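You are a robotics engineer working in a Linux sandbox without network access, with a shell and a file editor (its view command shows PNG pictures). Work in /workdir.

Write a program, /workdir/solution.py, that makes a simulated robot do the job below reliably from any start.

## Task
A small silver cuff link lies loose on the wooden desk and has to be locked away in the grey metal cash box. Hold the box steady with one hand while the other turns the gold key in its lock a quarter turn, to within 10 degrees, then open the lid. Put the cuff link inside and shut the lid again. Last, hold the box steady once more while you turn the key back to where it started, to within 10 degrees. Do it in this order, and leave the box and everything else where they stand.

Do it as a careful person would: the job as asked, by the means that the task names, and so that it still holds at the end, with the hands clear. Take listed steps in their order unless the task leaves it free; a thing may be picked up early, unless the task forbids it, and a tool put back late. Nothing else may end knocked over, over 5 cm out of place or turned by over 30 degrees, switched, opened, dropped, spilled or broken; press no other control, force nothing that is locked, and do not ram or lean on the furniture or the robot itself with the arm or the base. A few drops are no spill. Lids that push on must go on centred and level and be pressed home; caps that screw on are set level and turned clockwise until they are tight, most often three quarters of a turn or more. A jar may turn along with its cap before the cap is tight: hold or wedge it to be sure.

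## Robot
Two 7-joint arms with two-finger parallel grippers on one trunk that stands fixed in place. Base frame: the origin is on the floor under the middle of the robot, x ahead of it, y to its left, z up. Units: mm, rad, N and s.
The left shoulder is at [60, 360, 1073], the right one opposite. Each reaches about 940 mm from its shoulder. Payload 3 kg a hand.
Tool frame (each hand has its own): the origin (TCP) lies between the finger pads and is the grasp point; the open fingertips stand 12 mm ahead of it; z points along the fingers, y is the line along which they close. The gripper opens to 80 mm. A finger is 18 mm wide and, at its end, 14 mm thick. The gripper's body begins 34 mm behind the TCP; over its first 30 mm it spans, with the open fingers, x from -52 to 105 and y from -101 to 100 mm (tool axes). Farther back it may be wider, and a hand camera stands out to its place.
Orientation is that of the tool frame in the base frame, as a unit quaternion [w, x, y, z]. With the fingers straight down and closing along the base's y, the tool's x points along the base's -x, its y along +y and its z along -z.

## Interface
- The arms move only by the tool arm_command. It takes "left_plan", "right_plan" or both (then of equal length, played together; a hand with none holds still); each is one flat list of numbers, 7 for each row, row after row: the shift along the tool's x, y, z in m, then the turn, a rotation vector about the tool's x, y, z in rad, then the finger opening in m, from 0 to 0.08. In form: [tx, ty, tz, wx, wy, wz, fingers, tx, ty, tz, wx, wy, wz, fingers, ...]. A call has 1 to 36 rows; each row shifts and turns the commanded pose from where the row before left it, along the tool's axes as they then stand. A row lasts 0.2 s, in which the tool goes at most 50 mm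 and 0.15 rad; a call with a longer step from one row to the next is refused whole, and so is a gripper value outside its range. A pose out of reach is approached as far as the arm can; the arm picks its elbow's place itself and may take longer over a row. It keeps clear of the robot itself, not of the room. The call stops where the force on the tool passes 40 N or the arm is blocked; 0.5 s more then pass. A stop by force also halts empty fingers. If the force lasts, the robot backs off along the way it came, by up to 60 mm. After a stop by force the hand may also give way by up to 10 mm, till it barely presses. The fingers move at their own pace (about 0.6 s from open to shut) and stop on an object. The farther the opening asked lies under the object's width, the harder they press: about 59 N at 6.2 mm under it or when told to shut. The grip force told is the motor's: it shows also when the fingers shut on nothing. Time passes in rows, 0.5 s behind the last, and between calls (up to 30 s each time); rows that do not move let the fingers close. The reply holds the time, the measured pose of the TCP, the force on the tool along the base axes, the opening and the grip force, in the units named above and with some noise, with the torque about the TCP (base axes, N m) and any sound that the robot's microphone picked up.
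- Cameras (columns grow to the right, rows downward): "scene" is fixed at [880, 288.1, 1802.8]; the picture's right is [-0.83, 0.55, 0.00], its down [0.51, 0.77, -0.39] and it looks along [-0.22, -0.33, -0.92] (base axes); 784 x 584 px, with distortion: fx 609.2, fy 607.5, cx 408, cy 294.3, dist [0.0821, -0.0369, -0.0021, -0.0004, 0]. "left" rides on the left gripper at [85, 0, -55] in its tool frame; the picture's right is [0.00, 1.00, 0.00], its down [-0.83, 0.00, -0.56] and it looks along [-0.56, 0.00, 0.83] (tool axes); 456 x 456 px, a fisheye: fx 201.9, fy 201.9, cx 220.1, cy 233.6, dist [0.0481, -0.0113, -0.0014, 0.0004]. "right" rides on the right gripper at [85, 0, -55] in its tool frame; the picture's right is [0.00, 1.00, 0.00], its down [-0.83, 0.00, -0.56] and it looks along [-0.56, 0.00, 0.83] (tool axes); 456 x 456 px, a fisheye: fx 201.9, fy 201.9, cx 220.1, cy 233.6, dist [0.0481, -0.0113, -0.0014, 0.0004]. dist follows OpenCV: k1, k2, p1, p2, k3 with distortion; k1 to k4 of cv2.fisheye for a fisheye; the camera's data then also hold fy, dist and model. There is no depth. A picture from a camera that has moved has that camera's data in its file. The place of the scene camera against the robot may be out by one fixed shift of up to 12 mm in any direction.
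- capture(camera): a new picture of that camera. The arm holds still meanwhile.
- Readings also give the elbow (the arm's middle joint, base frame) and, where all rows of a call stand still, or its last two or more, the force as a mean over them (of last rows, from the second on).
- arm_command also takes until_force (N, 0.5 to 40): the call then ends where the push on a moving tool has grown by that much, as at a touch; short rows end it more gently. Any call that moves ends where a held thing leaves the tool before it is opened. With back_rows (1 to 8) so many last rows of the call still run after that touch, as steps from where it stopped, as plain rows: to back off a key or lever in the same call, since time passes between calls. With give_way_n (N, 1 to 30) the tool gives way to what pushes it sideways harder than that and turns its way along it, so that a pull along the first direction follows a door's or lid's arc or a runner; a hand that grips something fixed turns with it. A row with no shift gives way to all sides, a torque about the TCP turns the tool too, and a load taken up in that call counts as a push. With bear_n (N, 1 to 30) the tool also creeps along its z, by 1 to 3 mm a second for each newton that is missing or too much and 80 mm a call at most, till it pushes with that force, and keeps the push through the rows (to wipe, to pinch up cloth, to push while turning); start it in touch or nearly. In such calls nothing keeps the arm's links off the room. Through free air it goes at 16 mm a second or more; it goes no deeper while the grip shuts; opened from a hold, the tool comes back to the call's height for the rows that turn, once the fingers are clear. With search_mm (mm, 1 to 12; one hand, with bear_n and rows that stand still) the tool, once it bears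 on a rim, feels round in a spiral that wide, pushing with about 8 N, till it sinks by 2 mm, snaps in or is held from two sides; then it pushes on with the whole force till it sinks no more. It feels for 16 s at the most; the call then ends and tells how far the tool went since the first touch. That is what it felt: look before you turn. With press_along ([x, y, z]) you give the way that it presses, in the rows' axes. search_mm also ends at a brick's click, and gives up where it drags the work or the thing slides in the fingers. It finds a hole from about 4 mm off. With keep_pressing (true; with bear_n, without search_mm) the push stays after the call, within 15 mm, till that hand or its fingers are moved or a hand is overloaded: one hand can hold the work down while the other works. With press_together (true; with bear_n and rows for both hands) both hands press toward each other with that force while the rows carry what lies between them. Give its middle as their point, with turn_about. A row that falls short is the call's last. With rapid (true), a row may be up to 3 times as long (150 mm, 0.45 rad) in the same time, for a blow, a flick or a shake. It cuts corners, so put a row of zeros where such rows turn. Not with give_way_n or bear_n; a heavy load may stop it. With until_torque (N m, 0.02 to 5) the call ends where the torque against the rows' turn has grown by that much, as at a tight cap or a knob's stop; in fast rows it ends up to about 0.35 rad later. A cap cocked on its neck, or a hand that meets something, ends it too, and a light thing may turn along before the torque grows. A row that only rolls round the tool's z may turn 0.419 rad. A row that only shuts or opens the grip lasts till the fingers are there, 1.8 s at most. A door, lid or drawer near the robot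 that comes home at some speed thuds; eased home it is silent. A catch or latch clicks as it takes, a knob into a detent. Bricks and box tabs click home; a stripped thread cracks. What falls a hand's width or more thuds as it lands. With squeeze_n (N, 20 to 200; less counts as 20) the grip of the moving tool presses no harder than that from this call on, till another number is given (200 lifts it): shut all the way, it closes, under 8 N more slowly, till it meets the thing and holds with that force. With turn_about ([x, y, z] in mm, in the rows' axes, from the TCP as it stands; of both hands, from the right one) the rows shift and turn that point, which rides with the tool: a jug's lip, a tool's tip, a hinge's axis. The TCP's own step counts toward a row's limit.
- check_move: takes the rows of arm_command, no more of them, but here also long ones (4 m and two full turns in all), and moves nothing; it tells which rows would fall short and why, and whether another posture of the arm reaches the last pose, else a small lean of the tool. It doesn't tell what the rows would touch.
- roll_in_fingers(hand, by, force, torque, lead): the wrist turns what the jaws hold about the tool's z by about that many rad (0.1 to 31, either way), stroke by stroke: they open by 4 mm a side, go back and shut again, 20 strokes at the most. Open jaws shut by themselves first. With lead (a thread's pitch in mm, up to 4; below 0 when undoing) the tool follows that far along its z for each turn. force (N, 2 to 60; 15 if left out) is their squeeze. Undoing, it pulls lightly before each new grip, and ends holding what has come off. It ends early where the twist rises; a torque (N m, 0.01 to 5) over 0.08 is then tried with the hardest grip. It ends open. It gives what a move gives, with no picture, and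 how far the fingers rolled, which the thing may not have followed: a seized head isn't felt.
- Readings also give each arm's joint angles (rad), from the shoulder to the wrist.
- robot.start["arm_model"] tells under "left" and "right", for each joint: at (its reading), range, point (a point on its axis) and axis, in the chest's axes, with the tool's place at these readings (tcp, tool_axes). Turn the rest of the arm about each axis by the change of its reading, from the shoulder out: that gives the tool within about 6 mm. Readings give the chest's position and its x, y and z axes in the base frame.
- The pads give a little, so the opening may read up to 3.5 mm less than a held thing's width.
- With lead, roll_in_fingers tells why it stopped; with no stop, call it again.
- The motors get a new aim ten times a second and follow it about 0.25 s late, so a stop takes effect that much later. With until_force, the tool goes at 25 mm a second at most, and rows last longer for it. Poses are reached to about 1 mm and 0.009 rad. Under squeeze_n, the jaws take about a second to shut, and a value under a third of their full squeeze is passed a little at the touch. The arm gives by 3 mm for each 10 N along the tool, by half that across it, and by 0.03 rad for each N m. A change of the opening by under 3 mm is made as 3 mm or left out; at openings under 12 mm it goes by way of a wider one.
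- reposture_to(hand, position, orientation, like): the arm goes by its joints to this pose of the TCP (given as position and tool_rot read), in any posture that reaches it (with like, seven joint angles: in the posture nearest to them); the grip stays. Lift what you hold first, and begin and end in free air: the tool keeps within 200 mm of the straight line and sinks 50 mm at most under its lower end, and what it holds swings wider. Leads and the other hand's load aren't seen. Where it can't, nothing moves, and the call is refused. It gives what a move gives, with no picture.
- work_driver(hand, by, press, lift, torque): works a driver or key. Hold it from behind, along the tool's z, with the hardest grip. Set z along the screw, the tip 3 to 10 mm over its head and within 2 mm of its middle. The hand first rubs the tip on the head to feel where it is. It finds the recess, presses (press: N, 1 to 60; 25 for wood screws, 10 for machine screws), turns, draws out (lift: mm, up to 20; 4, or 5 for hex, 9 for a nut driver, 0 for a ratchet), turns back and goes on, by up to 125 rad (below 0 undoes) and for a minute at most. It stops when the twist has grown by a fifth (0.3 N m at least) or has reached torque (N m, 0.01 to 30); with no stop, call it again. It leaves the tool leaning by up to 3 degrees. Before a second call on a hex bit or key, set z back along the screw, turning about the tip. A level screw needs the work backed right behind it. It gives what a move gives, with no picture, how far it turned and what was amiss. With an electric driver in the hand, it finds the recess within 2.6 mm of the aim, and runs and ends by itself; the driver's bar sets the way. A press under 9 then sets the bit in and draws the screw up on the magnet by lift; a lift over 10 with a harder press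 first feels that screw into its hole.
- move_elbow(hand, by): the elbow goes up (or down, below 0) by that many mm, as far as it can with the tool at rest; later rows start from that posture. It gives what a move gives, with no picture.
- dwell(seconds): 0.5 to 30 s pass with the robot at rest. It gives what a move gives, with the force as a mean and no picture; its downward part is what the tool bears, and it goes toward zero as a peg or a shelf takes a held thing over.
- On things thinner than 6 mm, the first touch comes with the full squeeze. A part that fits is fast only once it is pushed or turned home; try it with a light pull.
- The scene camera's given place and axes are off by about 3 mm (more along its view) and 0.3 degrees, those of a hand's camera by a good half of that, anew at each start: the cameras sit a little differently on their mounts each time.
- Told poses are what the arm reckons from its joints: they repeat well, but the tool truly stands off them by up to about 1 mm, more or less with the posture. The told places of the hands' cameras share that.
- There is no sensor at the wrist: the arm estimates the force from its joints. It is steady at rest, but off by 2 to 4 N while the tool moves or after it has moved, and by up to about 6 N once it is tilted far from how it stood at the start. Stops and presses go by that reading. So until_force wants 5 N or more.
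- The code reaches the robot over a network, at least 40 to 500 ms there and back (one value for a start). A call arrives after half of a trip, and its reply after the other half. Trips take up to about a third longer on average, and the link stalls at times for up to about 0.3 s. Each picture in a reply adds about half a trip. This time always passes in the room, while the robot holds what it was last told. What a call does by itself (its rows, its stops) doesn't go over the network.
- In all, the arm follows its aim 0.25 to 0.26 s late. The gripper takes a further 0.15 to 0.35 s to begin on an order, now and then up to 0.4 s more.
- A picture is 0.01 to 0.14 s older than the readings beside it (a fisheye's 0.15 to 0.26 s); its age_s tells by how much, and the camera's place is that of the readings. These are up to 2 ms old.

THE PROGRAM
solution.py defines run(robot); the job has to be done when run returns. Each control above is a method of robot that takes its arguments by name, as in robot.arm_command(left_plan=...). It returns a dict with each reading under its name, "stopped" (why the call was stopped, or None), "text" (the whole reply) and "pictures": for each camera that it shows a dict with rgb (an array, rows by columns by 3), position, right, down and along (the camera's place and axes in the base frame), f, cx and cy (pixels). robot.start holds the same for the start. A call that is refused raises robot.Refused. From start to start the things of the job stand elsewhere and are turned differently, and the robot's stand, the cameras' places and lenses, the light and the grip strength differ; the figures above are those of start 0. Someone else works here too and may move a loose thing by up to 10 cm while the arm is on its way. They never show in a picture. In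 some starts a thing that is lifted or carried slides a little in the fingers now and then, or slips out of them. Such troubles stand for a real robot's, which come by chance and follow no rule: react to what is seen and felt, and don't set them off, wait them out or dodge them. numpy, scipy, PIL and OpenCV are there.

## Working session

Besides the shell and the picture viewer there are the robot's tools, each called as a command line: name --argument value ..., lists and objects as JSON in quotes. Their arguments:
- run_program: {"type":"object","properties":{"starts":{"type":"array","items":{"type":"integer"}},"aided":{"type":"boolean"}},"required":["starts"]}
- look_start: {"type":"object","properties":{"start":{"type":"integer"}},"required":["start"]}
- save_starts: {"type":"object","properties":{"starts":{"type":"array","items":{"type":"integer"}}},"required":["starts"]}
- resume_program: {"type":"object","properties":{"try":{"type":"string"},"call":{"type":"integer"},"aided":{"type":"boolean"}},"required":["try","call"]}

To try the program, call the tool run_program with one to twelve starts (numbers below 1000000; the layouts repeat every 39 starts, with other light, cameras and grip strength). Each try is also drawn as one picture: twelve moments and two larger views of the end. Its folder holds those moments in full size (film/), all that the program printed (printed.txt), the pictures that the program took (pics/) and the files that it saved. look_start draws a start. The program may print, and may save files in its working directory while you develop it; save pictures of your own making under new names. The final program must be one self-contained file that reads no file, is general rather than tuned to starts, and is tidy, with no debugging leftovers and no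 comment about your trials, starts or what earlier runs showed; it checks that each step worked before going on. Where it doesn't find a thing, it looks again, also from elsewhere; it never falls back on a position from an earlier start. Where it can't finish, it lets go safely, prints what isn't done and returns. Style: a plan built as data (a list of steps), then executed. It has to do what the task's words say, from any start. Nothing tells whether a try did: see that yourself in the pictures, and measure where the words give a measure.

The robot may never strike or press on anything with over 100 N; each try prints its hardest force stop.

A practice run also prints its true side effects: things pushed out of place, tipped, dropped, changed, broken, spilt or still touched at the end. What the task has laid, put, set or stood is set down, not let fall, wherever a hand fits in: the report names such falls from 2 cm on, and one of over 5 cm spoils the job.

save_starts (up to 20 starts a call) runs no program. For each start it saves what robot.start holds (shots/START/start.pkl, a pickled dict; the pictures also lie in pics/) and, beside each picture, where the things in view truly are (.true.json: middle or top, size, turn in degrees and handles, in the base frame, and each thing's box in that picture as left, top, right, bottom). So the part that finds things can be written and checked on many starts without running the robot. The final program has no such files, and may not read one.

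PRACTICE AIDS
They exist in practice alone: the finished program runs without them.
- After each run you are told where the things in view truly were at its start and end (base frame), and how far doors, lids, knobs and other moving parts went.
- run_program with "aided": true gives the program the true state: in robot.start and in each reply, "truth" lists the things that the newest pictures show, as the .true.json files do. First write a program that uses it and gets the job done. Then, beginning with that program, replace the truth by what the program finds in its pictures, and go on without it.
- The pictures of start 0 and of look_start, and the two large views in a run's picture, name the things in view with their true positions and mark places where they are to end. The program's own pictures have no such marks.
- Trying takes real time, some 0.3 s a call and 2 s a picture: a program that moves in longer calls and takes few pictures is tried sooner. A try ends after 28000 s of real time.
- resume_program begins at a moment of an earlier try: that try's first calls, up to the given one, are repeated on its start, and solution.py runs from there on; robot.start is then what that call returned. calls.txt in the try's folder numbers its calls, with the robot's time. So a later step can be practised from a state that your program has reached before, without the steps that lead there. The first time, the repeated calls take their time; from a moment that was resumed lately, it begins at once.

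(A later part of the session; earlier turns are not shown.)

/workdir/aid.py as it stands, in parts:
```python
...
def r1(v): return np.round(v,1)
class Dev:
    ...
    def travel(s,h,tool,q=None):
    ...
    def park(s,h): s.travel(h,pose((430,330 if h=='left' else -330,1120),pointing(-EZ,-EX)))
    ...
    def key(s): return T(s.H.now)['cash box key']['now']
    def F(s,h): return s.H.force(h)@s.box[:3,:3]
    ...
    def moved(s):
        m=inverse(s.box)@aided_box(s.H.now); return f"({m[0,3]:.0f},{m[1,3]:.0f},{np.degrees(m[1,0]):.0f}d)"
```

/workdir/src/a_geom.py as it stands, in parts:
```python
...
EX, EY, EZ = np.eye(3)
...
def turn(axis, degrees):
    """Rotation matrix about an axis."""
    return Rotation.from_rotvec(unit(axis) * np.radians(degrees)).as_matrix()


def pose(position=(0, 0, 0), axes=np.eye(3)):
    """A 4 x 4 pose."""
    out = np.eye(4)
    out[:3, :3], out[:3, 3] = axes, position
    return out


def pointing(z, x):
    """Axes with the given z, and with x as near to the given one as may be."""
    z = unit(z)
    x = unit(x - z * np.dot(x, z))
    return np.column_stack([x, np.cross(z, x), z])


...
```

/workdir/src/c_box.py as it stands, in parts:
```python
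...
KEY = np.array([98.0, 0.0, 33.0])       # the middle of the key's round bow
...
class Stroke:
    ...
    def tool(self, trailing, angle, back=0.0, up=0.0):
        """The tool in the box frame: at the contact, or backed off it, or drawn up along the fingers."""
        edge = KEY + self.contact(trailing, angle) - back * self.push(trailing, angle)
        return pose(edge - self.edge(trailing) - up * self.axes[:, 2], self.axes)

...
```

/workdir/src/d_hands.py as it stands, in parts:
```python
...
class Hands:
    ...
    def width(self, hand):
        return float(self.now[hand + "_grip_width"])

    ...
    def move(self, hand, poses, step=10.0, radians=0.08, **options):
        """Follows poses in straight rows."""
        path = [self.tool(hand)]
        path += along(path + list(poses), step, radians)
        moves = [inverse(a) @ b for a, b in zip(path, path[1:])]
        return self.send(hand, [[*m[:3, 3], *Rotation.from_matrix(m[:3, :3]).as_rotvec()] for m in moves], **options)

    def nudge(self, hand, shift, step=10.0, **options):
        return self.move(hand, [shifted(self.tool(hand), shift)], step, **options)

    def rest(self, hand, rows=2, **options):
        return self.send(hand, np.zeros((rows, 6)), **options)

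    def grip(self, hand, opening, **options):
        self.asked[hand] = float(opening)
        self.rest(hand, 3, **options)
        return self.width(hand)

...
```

```bash
cd /workdir; cat src/c_box.py src/d_hands.py src/e_plan.py
```

```text
# ---------------------------------------------------------------- the cash box
# Box frame: the origin is on the desk under the box's middle, x points out of the front, z up.

FRONT, SIDE, RIM, TOP = 81.0, 125.0, 53.0, 83.5
HINGE = np.array([-88.0, 0.0, 54.0])
TAB_LOW, TAB_HIGH = np.array([FRONT, -35.0, 56.0]), np.array([90.0, 35.0, 65.0])
BAR_HALF, BAR_LONG, BAR_TOP = 4.0, 54.0, 92.0
KEY = np.array([98.0, 0.0, 33.0])       # the middle of the key's round bow
BOW, BOW_THICK = 11.0, 3.0
LID_STOP = 105.0


def lid_frame(angle):
    """The lid in the box frame."""
    axes = turn(-EY, angle)
    return pose(HINGE - axes @ HINGE, axes)


def key_way(angle):
    """The direction from the key's axis, by the angle from upright in the unlocking sense."""
    angle = np.radians(angle)
    return np.stack([0 * angle, np.sin(angle), np.cos(angle)], -1)


def body_solids(box):
    return [block(box, (-FRONT, -SIDE, -10), (FRONT, SIDE, RIM), 3), block(box, (FRONT, -10, 23), (85, 10, 43))]


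def lid_solids(box, angle):
    lid = box @ lid_frame(angle)
    return [block(lid, (-FRONT, -SIDE, RIM + 1), (FRONT, SIDE, TOP), 5), block(lid, TAB_LOW, TAB_HIGH),
            block(lid, (-BAR_HALF, -BAR_LONG, TOP - 5), (BAR_HALF, BAR_LONG, BAR_TOP), 3)]


def box_solids(box, angle=0.0):
    return body_solids(box) + lid_solids(box, angle) + [ball(carry(box, KEY), BOW)]


def desk_solid(box):
    return block(box, (-2000, -2000, -500), (2000, 2000, 0))


class Stroke:
    """One fingertip pushes one half of the key's bow round to a stop, while the hand keeps its orientation.

    There is no room above the desk to roll the whole hand through a quarter turn. Angles are told from the
    finger's own direction: up to SWITCH the tip's leading edge pushes, from there on its trailing edge.
    """

    LEVER = 9.2
    SWITCH = 58.0

    def __init__(self, roll, lean, flip, finger, sense):
        self.roll, self.lean, self.finger, self.sense = roll, lean, finger, sense
        self.axes = turn(-EX, roll) @ turn(EY, lean) @ pointing(-EZ, flip * EX)
        self.begin = -roll if sense > 0 else roll - 90 if roll > 0 else roll + 90
        self.end = self.begin + 90
        if self.begin >= 25 or self.end <= 75:
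            self.legs = [(int(self.begin >= 25), self.begin, self.end)]
        else:
            self.legs = [(0, self.begin, self.SWITCH), (1, self.SWITCH, self.end)]

    def awkward(self):
        """A cost for strokes that need more force, or that lift the box rather than press it down."""
        slant = self.begin - 90 * self.legs[0][0]
        return max(-slant - 40, 0) / 30 + 0.8 * (len(self.legs) - 1) + 1.5 * (self.sense < 0 < self.roll)

    def edge(self, trailing, opening=WIDE_OPEN):
        """The pushing edge of the fingertip, from the TCP."""
        across = self.finger * (opening + FINGER_THICK) / 2 + self.sense * (1 - 2 * trailing) * FINGER_THICK / 2
        inward = -self.axes[:, 0] * np.sign(self.axes[0, 0])
        return across * key_way(self.roll + 90) + FINGER_TIP * self.axes[:, 2] + 4 * inward

    def push(self, trailing, angle):
        """The direction in which the finger presses on the bow."""
        return key_way(self.roll + self.sense * (np.maximum(angle, 90 * trailing) + 90))

    def contact(self, trailing, angle):
        """Where that edge has to be, from the key's middle, for the bow to stand at an angle."""
        angle = np.asarray(angle, float)
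        slant = np.radians(angle - 90 * trailing)[..., None]
        out = key_way(self.roll + self.sense * 90 * trailing)
        ahead = key_way(self.roll + self.sense * 90 * (trailing + 1))
        on_face = self.LEVER * (np.cos(slant) * out + np.sin(slant) * ahead)
        overlap = BOW - self.LEVER + np.minimum(-3 * slant, 3.0)
        on_rim = (BOW * np.cos(slant) - overlap) * out + BOW * np.sin(slant) * ahead
        return np.where(slant < 0, on_rim, on_face) - BOW_THICK / 2 * self.push(trailing, angle)

    def tool(self, trailing, angle, back=0.0, up=0.0):
        """The tool in the box frame: at the contact, or backed off it, or drawn up along the fingers."""
        edge = KEY + self.contact(trailing, angle) - back * self.push(trailing, angle)
        return pose(edge - self.edge(trailing) - up * self.axes[:, 2], self.axes)

    def outline(self):
        """A few poses that stand for the whole stroke, the first of them clear of the box."""
        (trailing, begin, _), poses = self.legs[0], []
        for leg, a, b in self.legs:
            poses += [self.tool(leg, a, 3), self.tool(leg, (a + b) / 2), self.tool(leg, b)]
        return [self.tool(trailing, begin, 3, 45)] + (poses * 2)[:6]


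# ---------------------------------------------------------------- moving

class Trouble(Exception):
    """A step that did not work."""


class Hands:
    """The robot's commands and its latest readings, in poses of the base frame."""

    def __init__(self, robot):
        self.robot, self.now = robot, robot.start
        self.arms = {hand: Arm(robot.start, hand) for hand in HANDS}
        self.asked = {hand: min(self.width(hand), WIDE_OPEN) for hand in HANDS}

    def tool(self, hand):
        w, *xyz = self.now[hand + "_tool_rot"]
        return pose(self.now[hand + "_position"], Rotation.from_quat([*xyz, w]).as_matrix())

    def joints(self, hand):
        return np.array(self.now[hand + "_joint angles"], float)

    def force(self, hand):
        return np.array(self.now[hand + "_contact_force"], float)

    def width(self, hand):
        return float(self.now[hand + "_grip_width"])

    def solids(self, hand):
        return self.arms[hand].solids(self.joints(hand), self.tool(hand))

    def send(self, hand, steps, **options):
        """Runs steps (shift and turn in the tool's axes) and tells why they were stopped, if they were."""
        rows = [[*(step[:3] / 1000), *step[3:], self.asked[hand] / 1000] for step in np.asarray(steps, float)]
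        for first in range(0, len(rows), 36):
            plan = [float(value) for row in rows[first:first + 36] for value in row]
            self.now = self.robot.arm_command(**{hand + "_plan": plan}, **options)
            if self.now["stopped"]:
                return self.now["stopped"]
        return None

    def move(self, hand, poses, step=10.0, radians=0.08, **options):
        """Follows poses in straight rows."""
        path = [self.tool(hand)]
        path += along(path + list(poses), step, radians)
        moves = [inverse(a) @ b for a, b in zip(path, path[1:])]
        return self.send(hand, [[*m[:3, 3], *Rotation.from_matrix(m[:3, :3]).as_rotvec()] for m in moves], **options)

    def nudge(self, hand, shift, step=10.0, **options):
        return self.move(hand, [shifted(self.tool(hand), shift)], step, **options)

    def rest(self, hand, rows=2, **options):
        return self.send(hand, np.zeros((rows, 6)), **options)

    def grip(self, hand, opening, **options):
        self.asked[hand] = float(opening)
        self.rest(hand, 3, **options)
        return self.width(hand)

    def reposture(self, hand, tool, posture):
        x, y, z, w = Rotation.from_matrix(tool[:3, :3]).as_quat()
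        self.now = self.robot.reposture_to(hand=hand, position=tool[:3, 3].tolist(), like=posture.tolist(),
                                           orientation=[float(w), float(x), float(y), float(z)])
        return self.now["stopped"]


# ---------------------------------------------------------------- choosing how to stand

Way = collections.namedtuple("Way", "cost hand path postures opening detail")


def penalty(gap, want):
    """A cost that grows as a gap falls short of the wanted one."""
    return (np.maximum(want - gap, 0) / want) ** 2


def hand_gap(paths, opening, solids, points=None):
    """The least gap between the hand and some solids, for each path of tool poses."""
    points = hand_points(opening) if points is None else points
    cloud = points @ paths[..., :3, :3].swapaxes(-1, -2) + paths[..., None, :3, 3]
    gaps = solids(cloud) if callable(solids) else distance(cloud, solids)
    return gaps.reshape(len(paths), -1).min(1)


class Planner:
    """Finds postures that reach, and that keep clear of the box, the desk, the room and the other arm."""

    def __init__(self, arms, room):
        self.arms, self.room = arms, room

    def ways(self, hand, paths, opening, costs, details, solids, most=250):
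        """Those paths that an arm can follow, the best first."""
        arm = self.arms[hand]
        keep = np.flatnonzero(arm.in_reach(paths).all(1))
        if len(keep):
            gap = hand_gap(paths[keep], opening, self.room)
            costs = np.array(costs, float)
            costs[keep] += 3 * penalty(gap, 30)
            keep = keep[gap > 4]
            keep = keep[np.argsort(costs[keep])][:most]
        if not len(keep):
            return []
        first, ok = arm.solve(paths[keep, 0])
        postures, good = arm.follow(paths[keep], first)
        centres = arm.centres(postures.reshape(-1, 7))
        to_room = (self.room(centres) - arm.RADII).reshape(len(keep), -1).min(1)
        to_box = (distance(centres, solids) - arm.RADII).reshape(len(keep), -1).min(1)
        costs = costs[keep] + arm.strain(postures).max(1) + 3 * penalty(to_room, 35) + 2 * penalty(to_box, 20)
        good &= ok & (to_room > 4) & (to_box > 4)
        return [Way(costs[i], hand, paths[keep[i]], postures[i], opening, details[keep[i]])
                for i in np.argsort(costs) if good[i]]

    def beside(self, ways, hand, paths, opening, costs, solids, tries=12):
        """The cheapest pair of one of the ways and a way for the other hand that keeps clear of it."""
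        arm, best = self.arms[hand], (np.inf, None, None)
        keep = np.flatnonzero(arm.in_reach(paths).all(1))
        paths, costs = paths[keep], costs[keep]
        body = hand_points(opening)[::2]
        for way in ways[:tries] if len(keep) else []:
            if way.cost + costs.min() >= best[0]:
                break
            busy = [s for k in (0, len(way.path) // 2, -1) for s in self.arms[way.hand].solids(way.postures[k], way.path[k])]
            gaps = np.minimum(hand_gap(paths[:, -1:], opening, busy, body),
                              hand_gap(paths[:, -1:], opening, busy, WRIST) - WRIST_RADIUS)
            free = np.flatnonzero(gaps > 10)
            found = self.ways(hand, paths[free], opening, costs[free] + 3 * penalty(gaps[free], 28), free,
                              solids + busy, 60)
            if found and way.cost + found[0].cost < best[0]:
                best = (way.cost + found[0].cost, way, found[0])
        return best

    @staticmethod
    def holds():
        """Paths in the box frame that press both open fingertips on the lid, and their costs.

        The push at the key tends to swing the box round the holding fingers, the less so the nearer they are to it.
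        """
        turns = [turn(EZ, heading) @ turn(EY, tilt) @ pointing(-EZ, EX)
                 for heading in range(0, 360, 15) for tilt in (-45, -30, -15, 0, 15)]
        tips = finger_points(WIDE_OPEN)
        touches = np.array([pose((x, y, TOP - (tips @ axes[2]).min()), axes)
                            for axes in turns for x in (-25, 0, 25) for y in range(-80, 81, 20)])
        here = np.eye(4)
        feet = np.einsum("nij,kj->nki", touches[:, :3], [(0, 47, 12, 1), (0, -47, 12, 1)])
        clear = (np.abs(feet[..., :2]) < [FRONT - 16, SIDE - 20]).all((1, 2))
        clear &= hand_gap(touches[:, None], WIDE_OPEN, box_solids(here), PALM) > 8
        clear &= hand_gap(touches[:, None], WIDE_OPEN, lid_solids(here, 0)[2:], tips) > 6
        touches = touches[clear]
        costs = (60 - touches[:, 0, 3]) / 35 + np.abs(touches[:, 1, 3]) / 400 + 1 + touches[:, 2, 2]
        return np.stack([touches @ pose(-60 * EZ), touches], 1), costs

    def key_ways(self, hand, box, sense):
        """Ways to push the key round."""
        rolls = range(-55, 66, 5) if sense > 0 else [*range(-45, 0, 5), *range(40, 66, 5)]
        strokes = [Stroke(*choice, sense) for choice in itertools.product(rolls, range(0, 26, 5), (-1, 1), (-1, 1))]
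        paths = np.array([s.outline() for s in strokes])
        here = np.eye(4)
        gaps = hand_gap(paths, WIDE_OPEN, body_solids(here) + lid_solids(here, 0) + [desk_solid(here)])
        costs = 2 * penalty(gaps, 6) + np.array([(s.lean / 15) ** 2 + s.awkward() for s in strokes])
        keep = np.flatnonzero(gaps > 2.5)
        return self.ways(hand, box @ paths[keep], WIDE_OPEN, costs[keep], [strokes[i] for i in keep],
                         box_solids(box) + [desk_solid(box)])

    def key(self, box, sense):
        """The way for the hand at the key and the way for the hand that steadies the box."""
        paths, costs = self.holds()
        pairs = [self.beside(self.key_ways(hand, box, sense), other, box @ paths, WIDE_OPEN, costs, box_solids(box))
                 for hand, other in (HANDS, HANDS[::-1])]
        return min(pairs, key=lambda pair: pair[0])[1:]

    def gaps(self, hand, postures, solids):
        """The least gap between an arm and everything else, in each posture."""
        arm = self.arms[hand]
        tcp, axes, _ = arm.forward(postures)
        cloud = np.concatenate([HULL @ axes.swapaxes(1, 2) + tcp[:, None], arm.centres(postures)], 1)
        radii = np.concatenate([np.zeros(len(HULL)), arm.RADII])
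        return (np.minimum(distance(cloud, solids), self.room(cloud)) - radii).min(1)

    def route(self, hand, start, goal, solids):
        """Postures that lead through free air from one posture to another, or None."""
        arm = self.arms[hand]
        nodes = [start, goal]
        for q in (start, goal):
            tool = arm.tool_at(q)
            inward = unit((arm.shoulder - tool[:3, 3]) * [1, 1, 0])
            aside = EY * np.sign(arm.shoulder[1])
            retreats = [-60 * tool[:3, 2], 100 * EZ, 120 * inward + 60 * EZ, 150 * inward + 180 * EZ,
                        120 * inward + 150 * aside + 100 * EZ, 300 * inward + 120 * EZ]
            found, ok = arm.descend(np.array([shifted(tool, by) for by in retreats]), np.tile(q, (6, 1)), 15, 0.05)
            nodes += list(found[ok])
        least = min(20.0, self.gaps(hand, np.array([start, goal]), solids).min() - 3)
        costs = np.zeros((len(nodes), len(nodes)))
        for i, j in itertools.combinations(range(len(nodes)), 2):
            length = np.abs((nodes[j] - nodes[i]) * [1, 1, 1, 1, 0.6, 0.6, 0.3]).max()
            gaps = self.gaps(hand, np.linspace(nodes[i], nodes[j], int(length / 0.04) + 3), solids)
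            if gaps.min() > least:
                costs[i, j] = 0.2 + length + penalty(gaps, 60).sum()
        _, before = csgraph.dijkstra(costs, directed=False, indices=1, return_predecessors=True)
        order = [0]
        while order[-1] != 1:
            if before[order[-1]] < 0:
                return None
            order.append(before[order[-1]])
        return [nodes[i] for i in order]
```

```bash
cd /workdir; for f in aid.py dev.py trueroom.py build.py tbl.py cam.py p_key.py p_x.py t_p.py t_h.py; do echo "=== $f"; cat $f; done; ls runs; ls shots/4 shots/4/pics
```

```text
=== aid.py
import sys as _sys,time,pickle
class _S:
    def __getattr__(s,k): return globals()[k]
def T(now): return {t['name']:t for t in now.get('truth',[])}
def aided_box(now):
    t=T(now); b=t['cash box']; return pose([*b['centre'][:2],b['foot_top_z'][0]],turn(EZ,b['yaw']-90))
def state(now):
    t=T(now); b=t.get('cash box',{}); return f"key {t.get('cash box key',{}).get('now')} lid {t.get('cash box lid',{}).get('now')} box {b.get('centre')} {b.get('yaw')}"
def r1(v): return np.round(v,1)
class Dev:
    def __init__(s,robot):
        s.robot=robot; s.H=Hands(robot); s.box=aided_box(robot.start)
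        s.P=Planner(s.H.arms,true_room(_S(),T(robot.start).get('hole punch lever',{}).get('pivot'))); s.lid=0
    def travel(s,h,tool,q=None):
        H=s.H
        if q is None:
            q,ok=H.arms[h].solve(tool[None]); q=q[0]; assert ok[0]
        r=s.P.route(h,H.joints(h),q,box_solids(s.box,s.lid)+[desk_solid(s.box)]*s.desk+H.solids(HANDS[h=='left']))
        for a,b in zip(r,r[1:]):
            for x in np.linspace(a,b,int(np.abs(b-a).max()/1.0)+2)[1:]:
                st=H.reposture(h,tool if np.allclose(x,q) else H.arms[h].tool_at(x),x)
                if st or np.abs(H.joints(h)-x).max()>.1: print('travel',h,len(r),st,np.round(H.joints(h)-x,2))
    desk=1
    def park(s,h): s.travel(h,pose((430,330 if h=='left' else -330,1120),pointing(-EZ,-EX)))
    def press(s,G,n=28):
        H=s.H; R=H.tool(G)[:3,:3]; inward=unit((H.arms[G].shoulder-s.box[:3,3])*[1,1,0])
        H.rest(G,6,bear_n=n,keep_pressing=True,press_along=(R.T@unit(-EZ+.3*inward)).tolist())
    def key(s): return T(s.H.now)['cash box key']['now']
    def F(s,h): return s.H.force(h)@s.box[:3,:3]
    def at(s,h): return (inverse(s.box)@s.H.tool(h))[:3,3]
    def moved(s):
        m=inverse(s.box)@aided_box(s.H.now); return f"({m[0,3]:.0f},{m[1,3]:.0f},{np.degrees(m[1,0]):.0f}d)"
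=== dev.py
import glob,pickle,numpy as np,types,sys,time
def load(parts=None):
    m=types.ModuleType('sol'); sys.modules['sol']=m
    for f in sorted(glob.glob('/workdir/src/*.py')):
        if parts is None or f.split('/')[-1][0] in parts: exec(compile(open(f).read(),f,'exec'),m.__dict__)
    return m
from tbl import truth
def start(i): return pickle.load(open(f'/workdir/shots/{i}/start.pkl','rb'))
def true_box(S,i):
    b=truth(i)['cash box']; return S.pose([*b['centre'][:2],760],S.turn(S.EZ,b['yaw']-90))
from trueroom import *
def planner(S,i):
    st=start(i); return S.Planner({h:S.Arm(st,h) for h in S.HANDS},true_room(S,truth(i).get('hole punch lever',{}).get('pivot')))
def front(i): return round((truth(i)['cash box']['yaw']+90)%360-180)
=== trueroom.py
def true_room_solids(S,pivot):
    import numpy as np
    if pivot is None: pivot=[724,-280]
    F=S.pose([pivot[0],pivot[1],760],S.turn(S.EZ,-45 if pivot[0]<600 else 0))@S.pose([-724,280,0])
    b=lambda lo,hi,r=0:S.block(F,lo,hi,r)
    return [b((640,-335,-10),(750,-225,72),8),b((1012,-55,-10),(1300,490,290)),b((1020,-350,-10),(1180,-190,30)),
      b((800,-335,280),(940,-200,456),50),b((920,-290,30),(1200,-250,500)) if 0 else b((940,-290,380),(1200,-250,500)),b((882,165,-10),(958,275,14)),b((895,295,-10),(945,515,80)),b((720,600,-10),(950,780,120))]
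def true_room(S,pivot):
    sol=true_room_solids(S,pivot)
    return lambda P:S.distance(P,sol)
=== build.py
import glob,sys
parts=sys.argv[2] if len(sys.argv)>2 else None
s=''.join(open(f).read() for f in sorted(glob.glob('/workdir/src/*.py')) if parts is None or f.split('/')[-1][0] in parts)
if len(sys.argv)>1 and sys.argv[1]!='-':
    for f in sys.argv[1].split(','): s+='\n\n'+open(f).read()
open('/workdir/solution.py','w').write(s); print(len(s.split('\n')),'lines')
=== tbl.py
import json,pickle,numpy as np
def truth(i):
    T={}
    for c in ['scene','left','right']:
        for t in json.load(open(f'shots/{i}/pics/000_{c}.true.json'))['things']:
            T.setdefault(t['name'],dict(t)); 
            if 'box' in t: T[t['name']].setdefault('cams',[]).append(c[0])
    return T
if __name__=='__main__':
  for i in range(40):
    T=truth(i)
    b=T['cash box'];k=T.get('cash box key');l=T['cash box lid'];c=T.get('cuff link')
    f=(b['yaw']-90+180)%360-180
    hp=T.get('hole punch')
    print(i,'box',b['centre'],'front',f,'k',k and (k['shut_open'],k['now'],k['centre'][2]),'| link',c and (c['centre'],c['size'],c['yaw'],c['tilt'],''.join(c.get('cams',[]))), hp and (hp['centre'],hp['yaw']))
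  for i in range(40):
    s=pickle.load(open(f'shots/{i}/start.pkl','rb'))
    print(i,s['left_position'],s['right_position'],s['chest position'],s['pictures']['scene']['position'],s['pictures']['scene']['f'],s['pictures']['left']['f'], s['left_tool_rot'],s['right_tool_rot'])
  print(truth(5))
=== cam.py
import numpy as np, cv2
def project(pic,P):
    P=np.asarray(P,float); d=P-pic['position']
    x=d@pic['right']; y=d@pic['down']; z=d@pic['along']; k=pic['dist']
    if pic['model']=='fisheye':
        r=np.hypot(x,y)+1e-9; t=np.arctan2(r,z); t2=t*t
        g=t*(1+t2*(k[0]+t2*(k[1]+t2*(k[2]+t2*k[3]))))/r; u=x*g; v=y*g
    else:
        x=x/z;y=y/z;r2=x*x+y*y;g=1+r2*(k[0]+r2*(k[1]+r2*k[4]))
        u=x*g+2*k[2]*x*y+k[3]*(r2+2*x*x); v=y*g+k[2]*(r2+2*y*y)+2*k[3]*x*y
    return np.stack([pic['cx']+pic['f']*u,pic['cy']+pic['fy']*v],-1)
def ray(pic,uv):
    uv=np.asarray(uv,float).reshape(-1,1,2); K=np.array([[pic['f'],0,pic['cx']],[0,pic['fy'],pic['cy']],[0,0,1]])
    if pic['model']=='fisheye': n=cv2.fisheye.undistortPoints(uv,K,np.array(pic['dist'],float))
    else: n=cv2.undistortPoints(uv,K,np.array(pic['dist'],float))
    n=n.reshape(-1,2); d=n[:,:1]*pic['right']+n[:,1:]*pic['down']+pic['along']
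    return d/np.linalg.norm(d,axis=1,keepdims=True)
def rectify(pic,o,ex,ey,xr,yr,s):
    X,Y=np.meshgrid(np.arange(xr[0],xr[1],1/s),np.arange(yr[1],yr[0],-1/s))
    uv=project(pic,o+X[...,None]*ex+Y[...,None]*ey).astype(np.float32)
    return cv2.remap(pic['rgb'],uv[...,0],uv[...,1],cv2.INTER_CUBIC)
def grid(im,xr,yr,s,step=10):
    im=np.ascontiguousarray(im[:,:,::-1])
    for x in range(int(np.ceil(xr[0]/step))*step,int(xr[1]),step):
        u=int((x-xr[0])*s); cv2.line(im,(u,0),(u,8),(0,255,255),1); cv2.putText(im,str(x),(u-8,20),0,.35,(0,255,255),1)
        for y in range(int(np.ceil(yr[0]/step))*step,int(yr[1]),step): cv2.circle(im,(u,int((yr[1]-y)*s)),1,(0,255,255),-1)
    for y in range(int(np.ceil(yr[0]/step))*step,int(yr[1]),step):
        v=int((yr[1]-y)*s); cv2.putText(im,str(y),(0,v+4),0,.35,(0,255,255),1)
    return im
=== p_key.py
def lean_on(D,G,want):
    H=D.H
    for i in range(8):
        err=want+H.force(G)
        if np.linalg.norm(err)<2: break
        H.nudge(G,np.clip(.35*err,-4,4),2)
def run(robot):
    D=Dev(robot); H=D.H; box=D.box; R=box[:3,:3]
    for sense in (1,-1):
        k,hd=D.P.key(box,sense); s=k.detail; K,G=k.hand,hd.hand
        print('plan',K,s.roll,s.lean,s.finger,s.legs,r1((inverse(box)@hd.path[-1])[:3,3]))
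        D.park(K); D.park(G)
        H.grip(G,80); H.grip(K,80); D.travel(G,hd.path[0],hd.postures[0]); D.travel(K,k.path[0],k.postures[0])
        H.move(G,[shifted(hd.path[1],8*EZ)]); H.nudge(G,-20*EZ,2,until_force=6)
        side=np.sign(s.push(0,s.begin if sense>0 else s.end)[1]) if 0 else (-1 if sense<0<s.roll else 1)
        lean_on(D,G,-30*EZ); lean_on(D,G,R@[0,-9*side,-30])
        t0=H.now[G+'_ft_torque'][2]
        H.send(G,[[0,0,0,*(H.tool(G)[:3,:3].T@EZ*-side*.03)]])
        print('hold',r1(D.F(G)),'tz',t0,H.now[G+'_ft_torque'][2],D.moved()); g0=H.tool(G)
        for leg,a,b in s.legs:
            H.move(K,[box@s.tool(leg,a,4,0)],5)
            H.move(K,[box@s.tool(leg,a,2,0)],5); f0=D.F(K)
            last=b==s.end; angs=np.arange(a-20,b+40,1.); path=s.contact(leg,angs); out=[]
            for it in range(60):
                e=carry(inverse(box)@H.tool(K),s.axes.T@s.edge(leg,H.width(K)))-KEY
                i=np.linalg.norm((path-e)[:,1:],axis=1).argmin(); F=f0-D.F(K); ang=angs[i]
                normal=s.roll+sense*(max(ang,90*leg)+90); tang=s.roll+sense*(ang+90)
                wrap=lambda x:(x+180)%360-180
                want=tang+np.clip(wrap(180-tang),-18,18); want=normal+np.clip(wrap(want-normal),-22,22)
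                n,m=key_way(want),key_way(want+90)
                err=(path[i]-e)@key_way(normal+90); err=np.sign(err)*max(abs(err)-.4,0)
                f=np.linalg.norm(F)
                if it%2==0 or f>30: out.append(f"{ang-s.begin:.0f}/{D.key():.0f}:{(path[i]-e)@key_way(normal+90):.1f},{F[1]:.0f},{F[2]:.0f}")
                if ang>=b+(12 if last else 0) or f>33: break
                d=n*(2 if f<8 else 1.3)+m*np.clip(.35*(np.clip(6*err,-.6*f-3,.6*f+3)-F@m),-3,3)+EX*np.clip(-.25*F[0]*(f>6)-.3*e[0],-2,2)
                st=H.nudge(K,R@d,2)
                if st: print(st[:80]); break
            print(*out); print('  end',it,H.width(K),r1(Rotation.from_matrix((inverse(box)@H.tool(K))[:3,:3]@s.axes.T).as_rotvec()*57.3),r1(F),'hold',r1(D.F(G)),'key',D.key(),D.moved())
            for j in range(6):
                F=f0-D.F(K)
                if np.linalg.norm(F)<5: break
                H.nudge(K,-R@F*.3,3)
            H.nudge(K,R@(-4*s.push(leg,ang)),3)
            if not last: H.nudge(K,-10*H.tool(K)[:3,2]); H.move(K,[box@s.tool(1,b,4,4)],3)
        H.nudge(K,-45*H.tool(K)[:3,2]); H.send(G,[[0,0,0,*(H.tool(G)[:3,:3].T@EZ*side*.03)]]); lean_on(D,G,-8*EZ); H.nudge(G,60*EZ); print('after',D.key(),D.moved())
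        if D.key()<80: break
=== p_x.py
def run(robot):
    D=Dev(robot); H=D.H; h='right'; box=D.box
    D.park('left'); H.grip(h,80)
    s=Stroke(0,5,1,-1,1); A=s.axes
    def probe(name,t,d=-EZ):
        H.move(h,[shifted(t,-6*d)],5); H.move(h,[shifted(t,-2*d)],2); f0=D.F(h); out=[]
        for i in range(14):
            H.nudge(h,d*(1.5 if i<3 else 2.5),3); F=np.linalg.norm(D.F(h)-f0)
            out.append(f"{(H.tool(h)[:3,3]-t[:3,3])@d:.1f}:{F:.0f}")
            if F>24: break
        print(name,*out,D.key(),H.width(h)); H.nudge(h,-d*30,5)
    D.travel(h,box@s.tool(1,58,3,50))
    for y in (2,7,12):
        probe(f'rim y{y}',box@pose(KEY+[2,-40-y,11]-12*A[:,2],A))
    H.nudge(h,60*EZ)
    for name,w,ax,at in (('flat',0,pointing(-EZ,EX),(40,0)),('outer',0,turn(EX,15)@pointing(-EZ,EX),(40,0)),('outer corner',0,turn(EY,15)@turn(EX,15)@pointing(-EZ,EX),(40,0))):
        H.grip(h,w); probe(name,box@pose((*at,TOP-(finger_points(w)@ax[2]).min()),ax))
=== t_p.py
from dev import *
import itertools
S=load(); I=np.eye(4)
sol=S.body_solids(I)+S.lid_solids(I,0)+[S.desk_solid(I)]
rolls=np.arange(-45,46,5); C=[]
for lean,flip in itertools.product(range(10,71,5),(-1,1)):
    T=[]
    for r in rolls:
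        A=S.turn(-S.EX,r)@S.turn(S.EY,lean)@S.pointing(-S.EZ,flip*S.EX)
        T.append(S.pose(S.KEY+[3,0,0]-4*A[:,2],A))
    T=np.array(T); g=S.hand_gap(T[:,None],30,sol); C.append((lean,flip,T,g>3))
    if len(sys.argv)>1: print(lean,flip,rolls[g>3][[0,-1]] if (g>3).any() else None,g.max())
for i in range(39):
    P=planner(S,i); B=true_box(S,i); best=(0,)
    for h in S.HANDS:
        A=P.arms[h]
        for lean,flip,T,ok in C:
            W=B@T; ok=ok&A.in_reach(W)&(S.hand_gap(W[:,None],30,P.room)>8)&(S.hand_gap(W[:,None],30,P.room,S.WRIST)>55)&(S.hand_gap(T[:,None],30,sol,S.WRIST)>55)
            if ok.sum()>best[0]: best=(ok.sum(),h[0],lean,flip,*rolls[ok][[0,-1]])
    print(i,f'x{B[0,3]:.0f} f{front(i)}',*best[1:],end=' | ')
=== t_h.py
from dev import *
import itertools
S=load()
def holds():
    P=[];C=[]
    for y,g,f in itertools.product((-34,-17,0,17,34),range(-45,46,15),(-1,1)):
        ax=S.turn(S.EX,g)@S.pointing(-S.EZ,f*S.EY)
        low=(S.finger_points(7.7)@ax[2]).min()
        t=S.pose((0,y,S.TOP-low),ax)
        if S.hand_gap(t[None,None],8,S.box_solids(np.eye(4)),S.PALM)[0]>5: P.append([t@S.pose(-60*S.EZ),t]); C.append(abs(g)/100)
    return np.array(P),np.array(C)
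paths,costs=holds()
for i in map(int,sys.argv[1:]) if sys.argv[1:] else range(39):
    P=planner(S,i); B=true_box(S,i); t=time.time(); out=f'{i:2} x{B[0,3]:.0f} f{front(i):4}'
    for sense in (1,-1):
        c,k,h=min([P.beside(P.key_ways(a,B,sense),b,B@paths,8,costs,S.box_solids(B),250) for a,b in (S.HANDS,S.HANDS[::-1])],key=lambda p:p[0])
        if k is None: out+=f' | NONE'; continue
        s=k.detail; H=S.inverse(B)@h.path[-1]
        out+=f' | {k.hand[0]} r{s.roll:3} l{s.lean:2} f{s.finger:2} cam{np.sign(s.axes[0,0]):2.0f} c{k.cost:.1f} hold{H[1,3]:4.0f} t{np.degrees(np.arcsin(-H[1,2])):3.0f} c{h.cost:.1f}'
    print(out,f'{time.time()-t:.0f}s',flush=True)
003_start4
004_start2
005_start32
006_start32
007_start32
008_start12
009_start32
010_start4
010_start43
010_start82
011_start32
012_start32
013_start32
014_start1
014_start11
015_start1
015_start11
016_start11
017_start4
shots/4:
pics
start.pkl

shots/4/pics:
000_left.json
000_left.png
000_left.true.json
000_right.json
000_right.png
000_right.true.json
000_scene.json
000_scene.png
000_scene.true.json
```

View /workdir/start0/pics/000_scene.png

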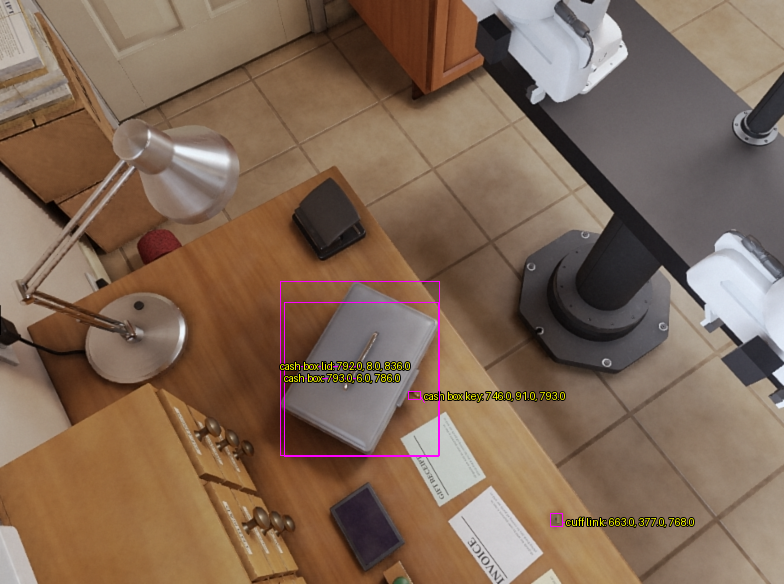

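```bash
cd /workdir; ls runs/003_start4 runs/003_start4/pics runs/017_start4 v | head -120; python3 tbl.py | head -40 | cut -c1-150
```

```text
runs/003_start4:
calls.txt
film
film.png
pics
printed.txt
shots.pkl
solution.py

runs/003_start4/pics:
000_left.json
000_left.png
000_right.json
000_right.png
000_scene.json
000_scene.png
002_left.json
002_left.png
004_left.json
004_left.png
007_left.json
007_left.png
009_left.json
009_left.png
011_left.json
011_left.png
014_left.json
014_left.png
016_left.json
016_left.png
018_left.json
018_left.png
021_left.json
021_left.png
023_left.json
023_left.png
024_scene.json
024_scene.png

runs/017_start4:
calls.txt
film
film.png
pics
printed.txt
solution.py

v:
a.jpg
b.jpg
m0.jpg
m12.jpg
m24.jpg
m36.jpg
0 box [793.0, 6.0, 786.0] front 119.0 k ([0.0, 90.0], 0.0, 793.0) | link ([663.0, 377.0, 768.0], [19.0, 19.0, 17.0], -128.0, 0, 'sr') None
1 box [775.0, -13.0, 786.0] front -83.0 k ([0.0, 90.0], 0.0, 793.0) | link ([668.0, 479.0, 768.0], [19.0, 19.0, 17.0], -55.0, 0, 'slr') ([695.0, -280.
2 box [848.0, -31.0, 786.0] front -178.0 k ([0.0, 90.0], 0.0, 793.0) | link ([635.0, 232.0, 768.0], [19.0, 19.0, 17.0], 163.0, 0, 'slr') ([695.0, -280
3 box [809.0, -27.0, 786.0] front -71.0 k ([0.0, 90.0], 0.0, 793.0) | link ([636.0, 118.0, 768.0], [19.0, 19.0, 17.0], -138.0, 0, 'sr') ([695.0, -280.
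4 box [707.0, 129.0, 787.0] front -171.0 k ([0.0, 90.0], 0.0, 793.0) | link ([625.0, 313.0, 768.0], [19.0, 19.0, 17.0], -122.0, 0, 'sr') ([695.0, -280
5 box [741.0, 14.0, 787.0] front -25.0 k ([0.0, 90.0], 0.0, 793.0) | link ([659.0, 454.0, 768.0], [19.0, 19.0, 17.0], 103.0, 0, 'slr') ([695.0, -280.0
6 box [723.0, 58.0, 786.0] front -87.0 k ([0.0, 90.0], 0.0, 793.0) | link ([697.0, 232.0, 768.0], [19.0, 19.0, 17.0], -27.0, 0, 'slr') ([695.0, -230.0
7 box [742.0, 19.0, 786.0] front 77.0 k ([0.0, 90.0], 0.0, 793.0) | link ([639.0, 507.0, 768.0], [19.0, 19.0, 17.0], 122.0, 0, 'slr') ([695.0, -230.0,
8 box [823.0, 17.0, 786.0] front 104.0 k ([0.0, 90.0], 0.0, 793.0) | link ([638.0, 373.0, 768.0], [19.0, 19.0, 17.0], -66.0, 0, 'slr') None
9 box [831.0, 55.0, 787.0] front -131.0 k ([0.0, 90.0], 0.0, 793.0) | link ([699.0, 382.0, 768.0], [19.0, 19.0, 17.0], -171.0, 0, 'sr') ([695.0, -230.
10 box [713.0, 4.0, 786.0] front -7.0 k ([0.0, 90.0], 0.0, 793.0) | link ([572.0, 300.0, 768.0], [19.0, 19.0, 17.0], 164.0, 0, 'slr') None
11 box [764.0, 24.0, 786.0] front 92.0 k ([0.0, 90.0], 0.0, 793.0) | link ([696.0, 385.0, 768.0], [19.0, 19.0, 17.0], 87.0, 0, 'sr') ([695.0, -280.0, 
12 box [841.0, 75.0, 786.0] front -94.0 k ([0.0, 90.0], 0.0, 793.0) | link ([624.0, 204.0, 768.0], [19.0, 19.0, 17.0], 157.0, 0, 'slr') ([695.0, -230.
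13 box [738.0, -11.0, 786.0] front -117.0 k None | link ([700.0, 441.0, 768.0], [19.0, 19.0, 17.0], 141.0, 0, 'slr') None
14 box [866.0, -5.0, 786.0] front 68.0 k ([0.0, 90.0], 0.0, 793.0) | link ([684.0, 196.0, 768.0], [19.0, 19.0, 17.0], -38.0, 0, 'sr') ([695.0, -280.0,
15 box [806.0, 1.0, 786.0] front -115.0 k ([0.0, 90.0], 0.0, 793.0) | link ([598.0, 362.0, 768.0], [19.0, 19.0, 17.0], -89.0, 0, 'slr') ([645.0, -280.
16 box [750.0, 73.0, 787.0] front 20.0 k ([0.0, 90.0], 0.0, 794.0) | link ([680.0, 323.0, 768.0], [19.0, 19.0, 17.0], 25.0, 0, 'slr') None
17 box [820.0, -22.0, 786.0] front 96.0 k ([0.0, 90.0], 0.0, 793.0) | link ([581.0, 210.0, 768.0], [19.0, 19.0, 17.0], 49.0, 0, 'slr') ([645.0, -280.0
18 box [895.0, -44.0, 786.0] front 108.0 k ([0.0, 90.0], 0.0, 793.0) | link ([695.0, 121.0, 768.0], [19.0, 19.0, 17.0], -44.0, 0, 'slr') ([745.0, -280
19 box [848.0, -6.0, 786.0] front 162.0 k ([0.0, 90.0], 0.0, 793.0) | link ([635.0, 435.0, 768.0], [19.0, 19.0, 17.0], 159.0, 0, 'slr') ([695.0, -280.
20 box [761.0, -65.0, 786.0] front 80.0 k ([0.0, 90.0], 0.0, 793.0) | link ([648.0, 227.0, 768.0], [19.0, 19.0, 17.0], -178.0, 0, 'sr') ([695.0, -280.
21 box [755.0, -41.0, 786.0] front -106.0 k ([0.0, 90.0], 0.0, 793.0) | link ([672.0, 435.0, 768.0], [19.0, 19.0, 17.0], 147.0, 0, 'slr') ([695.0, -28
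22 box [756.0, 36.0, 786.0] front -92.0 k ([0.0, 90.0], 0.0, 793.0) | link ([741.0, 167.0, 768.0], [19.0, 19.0, 17.0], -44.0, 0, 's') ([745.0, -280.0,
23 box [792.0, -48.0, 786.0] front -98.0 k ([0.0, 90.0], 0.0, 793.0) | link ([742.0, 360.0, 768.0], [19.0, 19.0, 17.0], 143.0, 0, 'slr') ([745.0, -280
24 box [809.0, -11.0, 786.0] front 130.0 k ([0.0, 90.0], 0.0, 793.0) | link ([723.0, 448.0, 768.0], [19.0, 19.0, 17.0], -136.0, 0, 'slr') ([745.0, -28
25 box [657.0, -197.0, 787.0] front 149.0 k ([0.0, 90.0], 0.0, 793.0) | link ([795.0, 22.0, 768.0], [19.0, 19.0, 17.0], 70.0, 0, 's') ([435.0, -407.0,
26 box [840.0, 38.0, 786.0] front 135.0 k ([0.0, 90.0], 0.0, 793.0) | link ([638.0, 160.0, 768.0], [19.0, 19.0, 17.0], 124.0, 0, 'slr') None
27 box [791.0, 97.0, 787.0] front 12.0 k ([0.0, 90.0], 0.0, 794.0) | link ([668.0, 236.0, 768.0], [19.0, 19.0, 17.0], -177.0, 0, 'sr') None
28 box [705.0, 8.0, 787.0] front 127.0 k ([0.0, 90.0], 0.0, 793.0) | link ([625.0, 473.0, 768.0], [19.0, 19.0, 17.0], 147.0, 0, 'slr') None
29 box [751.0, 4.0, 786.0] front 111.0 k ([0.0, 90.0], 0.0, 793.0) | link ([624.0, 221.0, 768.0], [19.0, 19.0, 17.0], 65.0, 0, 'sr') ([645.0, -280.0, 
30 box [678.0, 68.0, 787.0] front 151.0 k ([0.0, 90.0], 0.0, 793.0) | link ([587.0, 400.0, 768.0], [19.0, 19.0, 17.0], 176.0, 0, 'slr') ([645.0, -230.
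31 box [718.0, 48.0, 786.0] front -75.0 k ([0.0, 90.0], 0.0, 793.0) | link ([703.0, 518.0, 768.0], [19.0, 19.0, 17.0], -97.0, 0, 'sr') ([695.0, -230.0
32 box [664.0, 6.0, 787.0] front -151.0 k ([0.0, 90.0], 0.0, 793.0) | link ([638.0, 443.0, 768.0], [19.0, 19.0, 17.0], 63.0, 0, 'slr') None
33 box [857.0, -64.0, 786.0] front 81.0 k ([0.0, 90.0], 0.0, 793.0) | link ([682.0, 429.0, 768.0], [19.0, 19.0, 17.0], 20.0, 0, 'slr') None
34 box [733.0, 40.0, 786.0] front 39.0 k ([0.0, 90.0], 0.0, 793.0) | link ([702.0, 489.0, 768.0], [19.0, 19.0, 17.0], -98.0, 0, 'sr') None
35 box [748.0, 3.0, 786.0] front -108.0 k ([0.0, 90.0], 0.0, 793.0) | link ([661.0, 191.0, 768.0], [19.0, 19.0, 17.0], -149.0, 0, 'slr') None
36 box [704.0, -29.0, 786.0] front -112.0 k ([0.0, 90.0], 0.0, 793.0) | link ([649.0, 153.0, 768.0], [19.0, 19.0, 17.0], 105.0, 0, 'slr') ([645.0, -28
37 box [831.0, 22.0, 786.0] front -87.0 k ([0.0, 90.0], 0.0, 793.0) | link ([597.0, 403.0, 768.0], [19.0, 19.0, 17.0], -76.0, 0, 'slr') ([645.0, -230.
38 box [796.0, 59.0, 786.0] front -94.0 k ([0.0, 90.0], 0.0, 793.0) | link ([648.0, 479.0, 768.0], [19.0, 19.0, 17.0], -121.0, 0, 'slr') None
39 box [793.0, 6.0, 786.0] front 119.0 k ([0.0, 90.0], 0.0, 793.0) | link ([663.0, 377.0, 768.0], [19.0, 19.0, 17.0], -128.0, 0, 'sr') None
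```

```bash
cd /workdir; python3 -c "
import cv2,numpy as np
n=['002','004','007','009','011','014','016','018','021']
ims=[cv2.imread(f'runs/003_start4/pics/{k}_left.png') for k in n]
cv2.imwrite('v/a.jpg',np.vstack([np.hstack(ims[i:i+3]) for i in (0,3,6)]))
"
```

```text
(no output)
```

View /workdir/v/a.jpg

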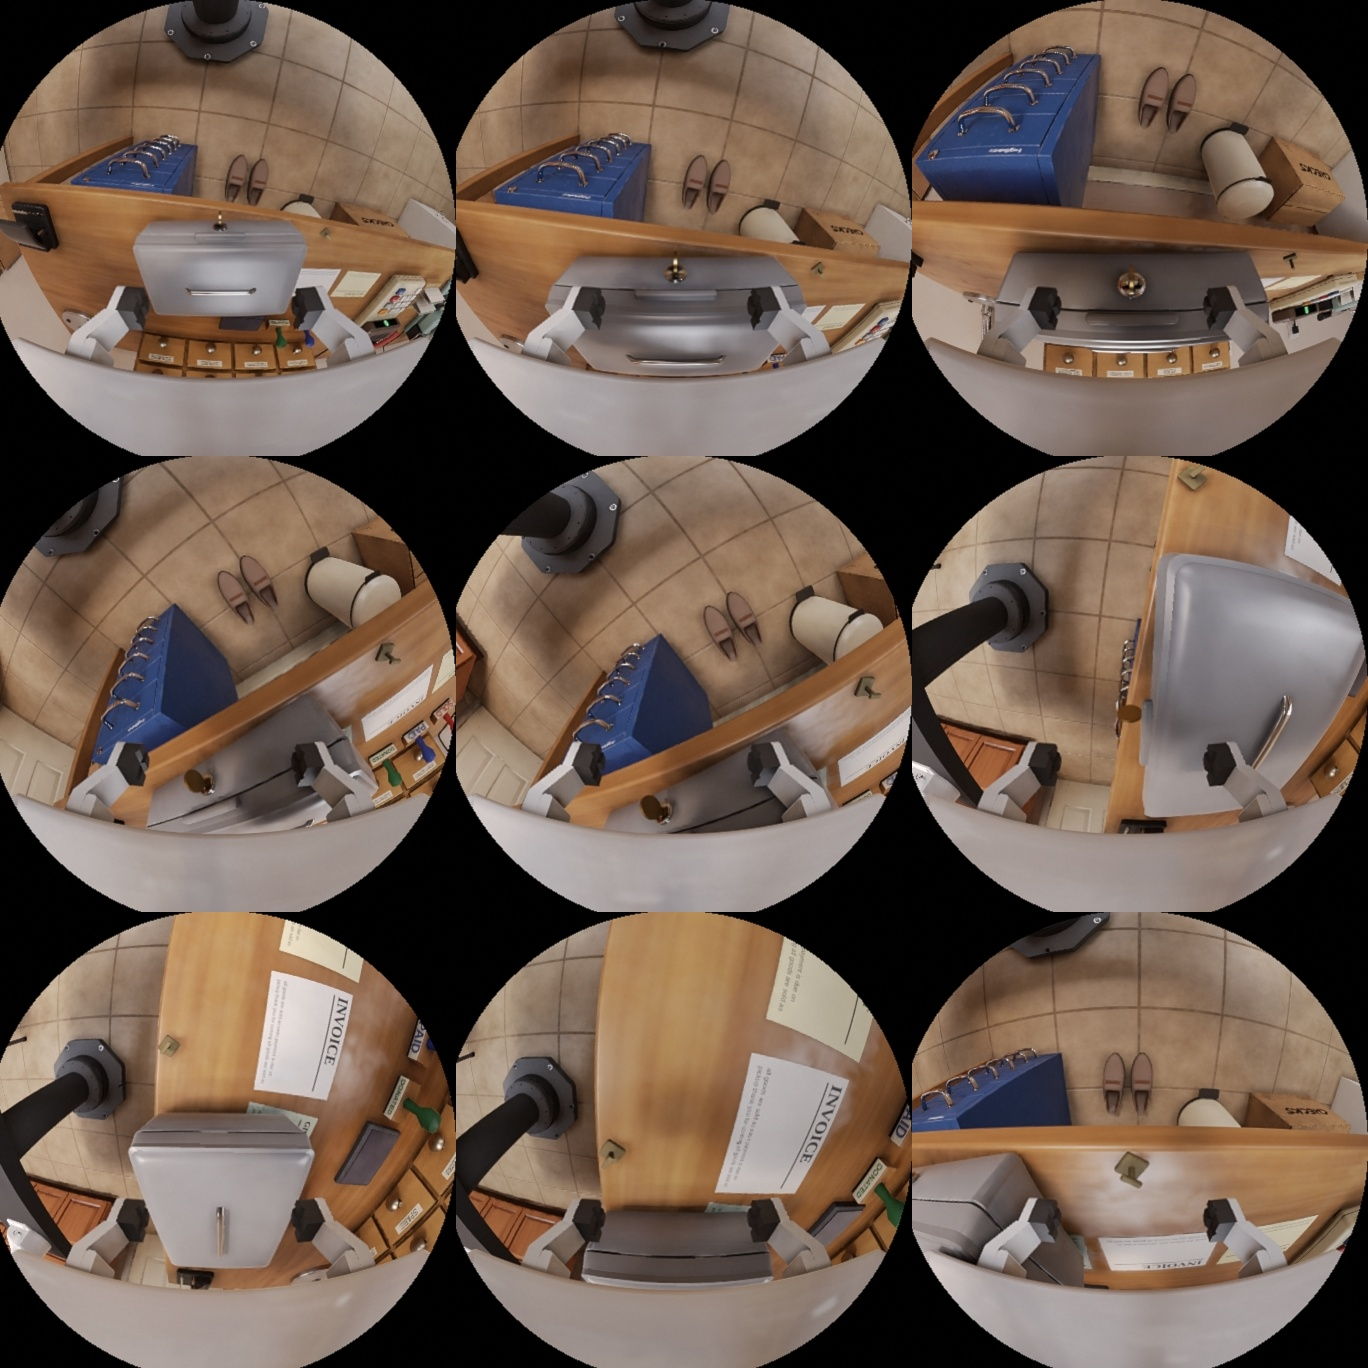

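```bash
cd /workdir
cat > p_x.py <<'E'
def pinch(phi,lean,up=4,out=3):
    A=turn(-EX,phi)@turn(EY,lean)@pointing(-EZ,-EX); return pose(KEY+[out,0,0]-up*A[:,2],A)
def run(robot):
    D=Dev(robot); H=D.H; box=D.box; h='left'; L=30
    D.park('right'); H.grip(h,34)
    D.travel(h,box@pinch(0,L,60)); H.move(h,[box@pinch(0,L)],5); cur=[0]
    def roll(phi):
        st=H.move(h,[box@pinch(p,L) for p in np.linspace(cur[0],phi,int(abs(phi-cur[0])/4)+2)[1:]],5); cur[0]=phi
        if st: print('ST',st[:60])
    def shut(): H.grip(h,0); H.rest(h,2); return f"{D.key():.0f}w{H.width(h):.1f}"
    def op(): H.grip(h,34); H.move(h,[box@pinch(cur[0],L)],5)
    def setk(t):
        for i in range(6):
            k=D.key()
            if abs(k-t)<2.5: break
            if k<32 and t<32: roll(k); shut(); roll(t); op()
            elif k<28: roll(k); shut(); roll(30); op()
            elif t<32 and k<60: roll(30); shut(); roll(t); op()
            elif t>k: roll(-30); shut(); roll(min(30,-30+t-D.key())); op()
            else: roll(30); shut(); roll(max(-30,30+t-D.key())); op()
    for d in (60,55,50,45,40):
        setk(30); k=D.key(); roll(k-d); a=shut(); F=r1(D.F(h)); roll(cur[0]+20); print('delta',d,'k',k,'shut',a,F,'+20:',D.key(),H.width(h),r1(D.F(h)),D.moved()); op()
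    setk(30); roll(-30); shut(); roll(30); op(); roll(0); shut(); roll(12); print('top',D.key(),r1(D.F(h)),H.now[h+'_ft_torque']@box[:3,:3],D.moved()); op()
    for i in range(8):
        roll(0); a=shut(); roll(-12); print('ratchet',a,D.key(),H.width(h),r1(D.F(h)),D.moved()); op()
        if D.key()<2: break
    H.nudge(h,-60*H.tool(h)[:3,2])
E
python3 build.py trueroom.py,aid.py,p_x.py
```

```text
632 lines
```

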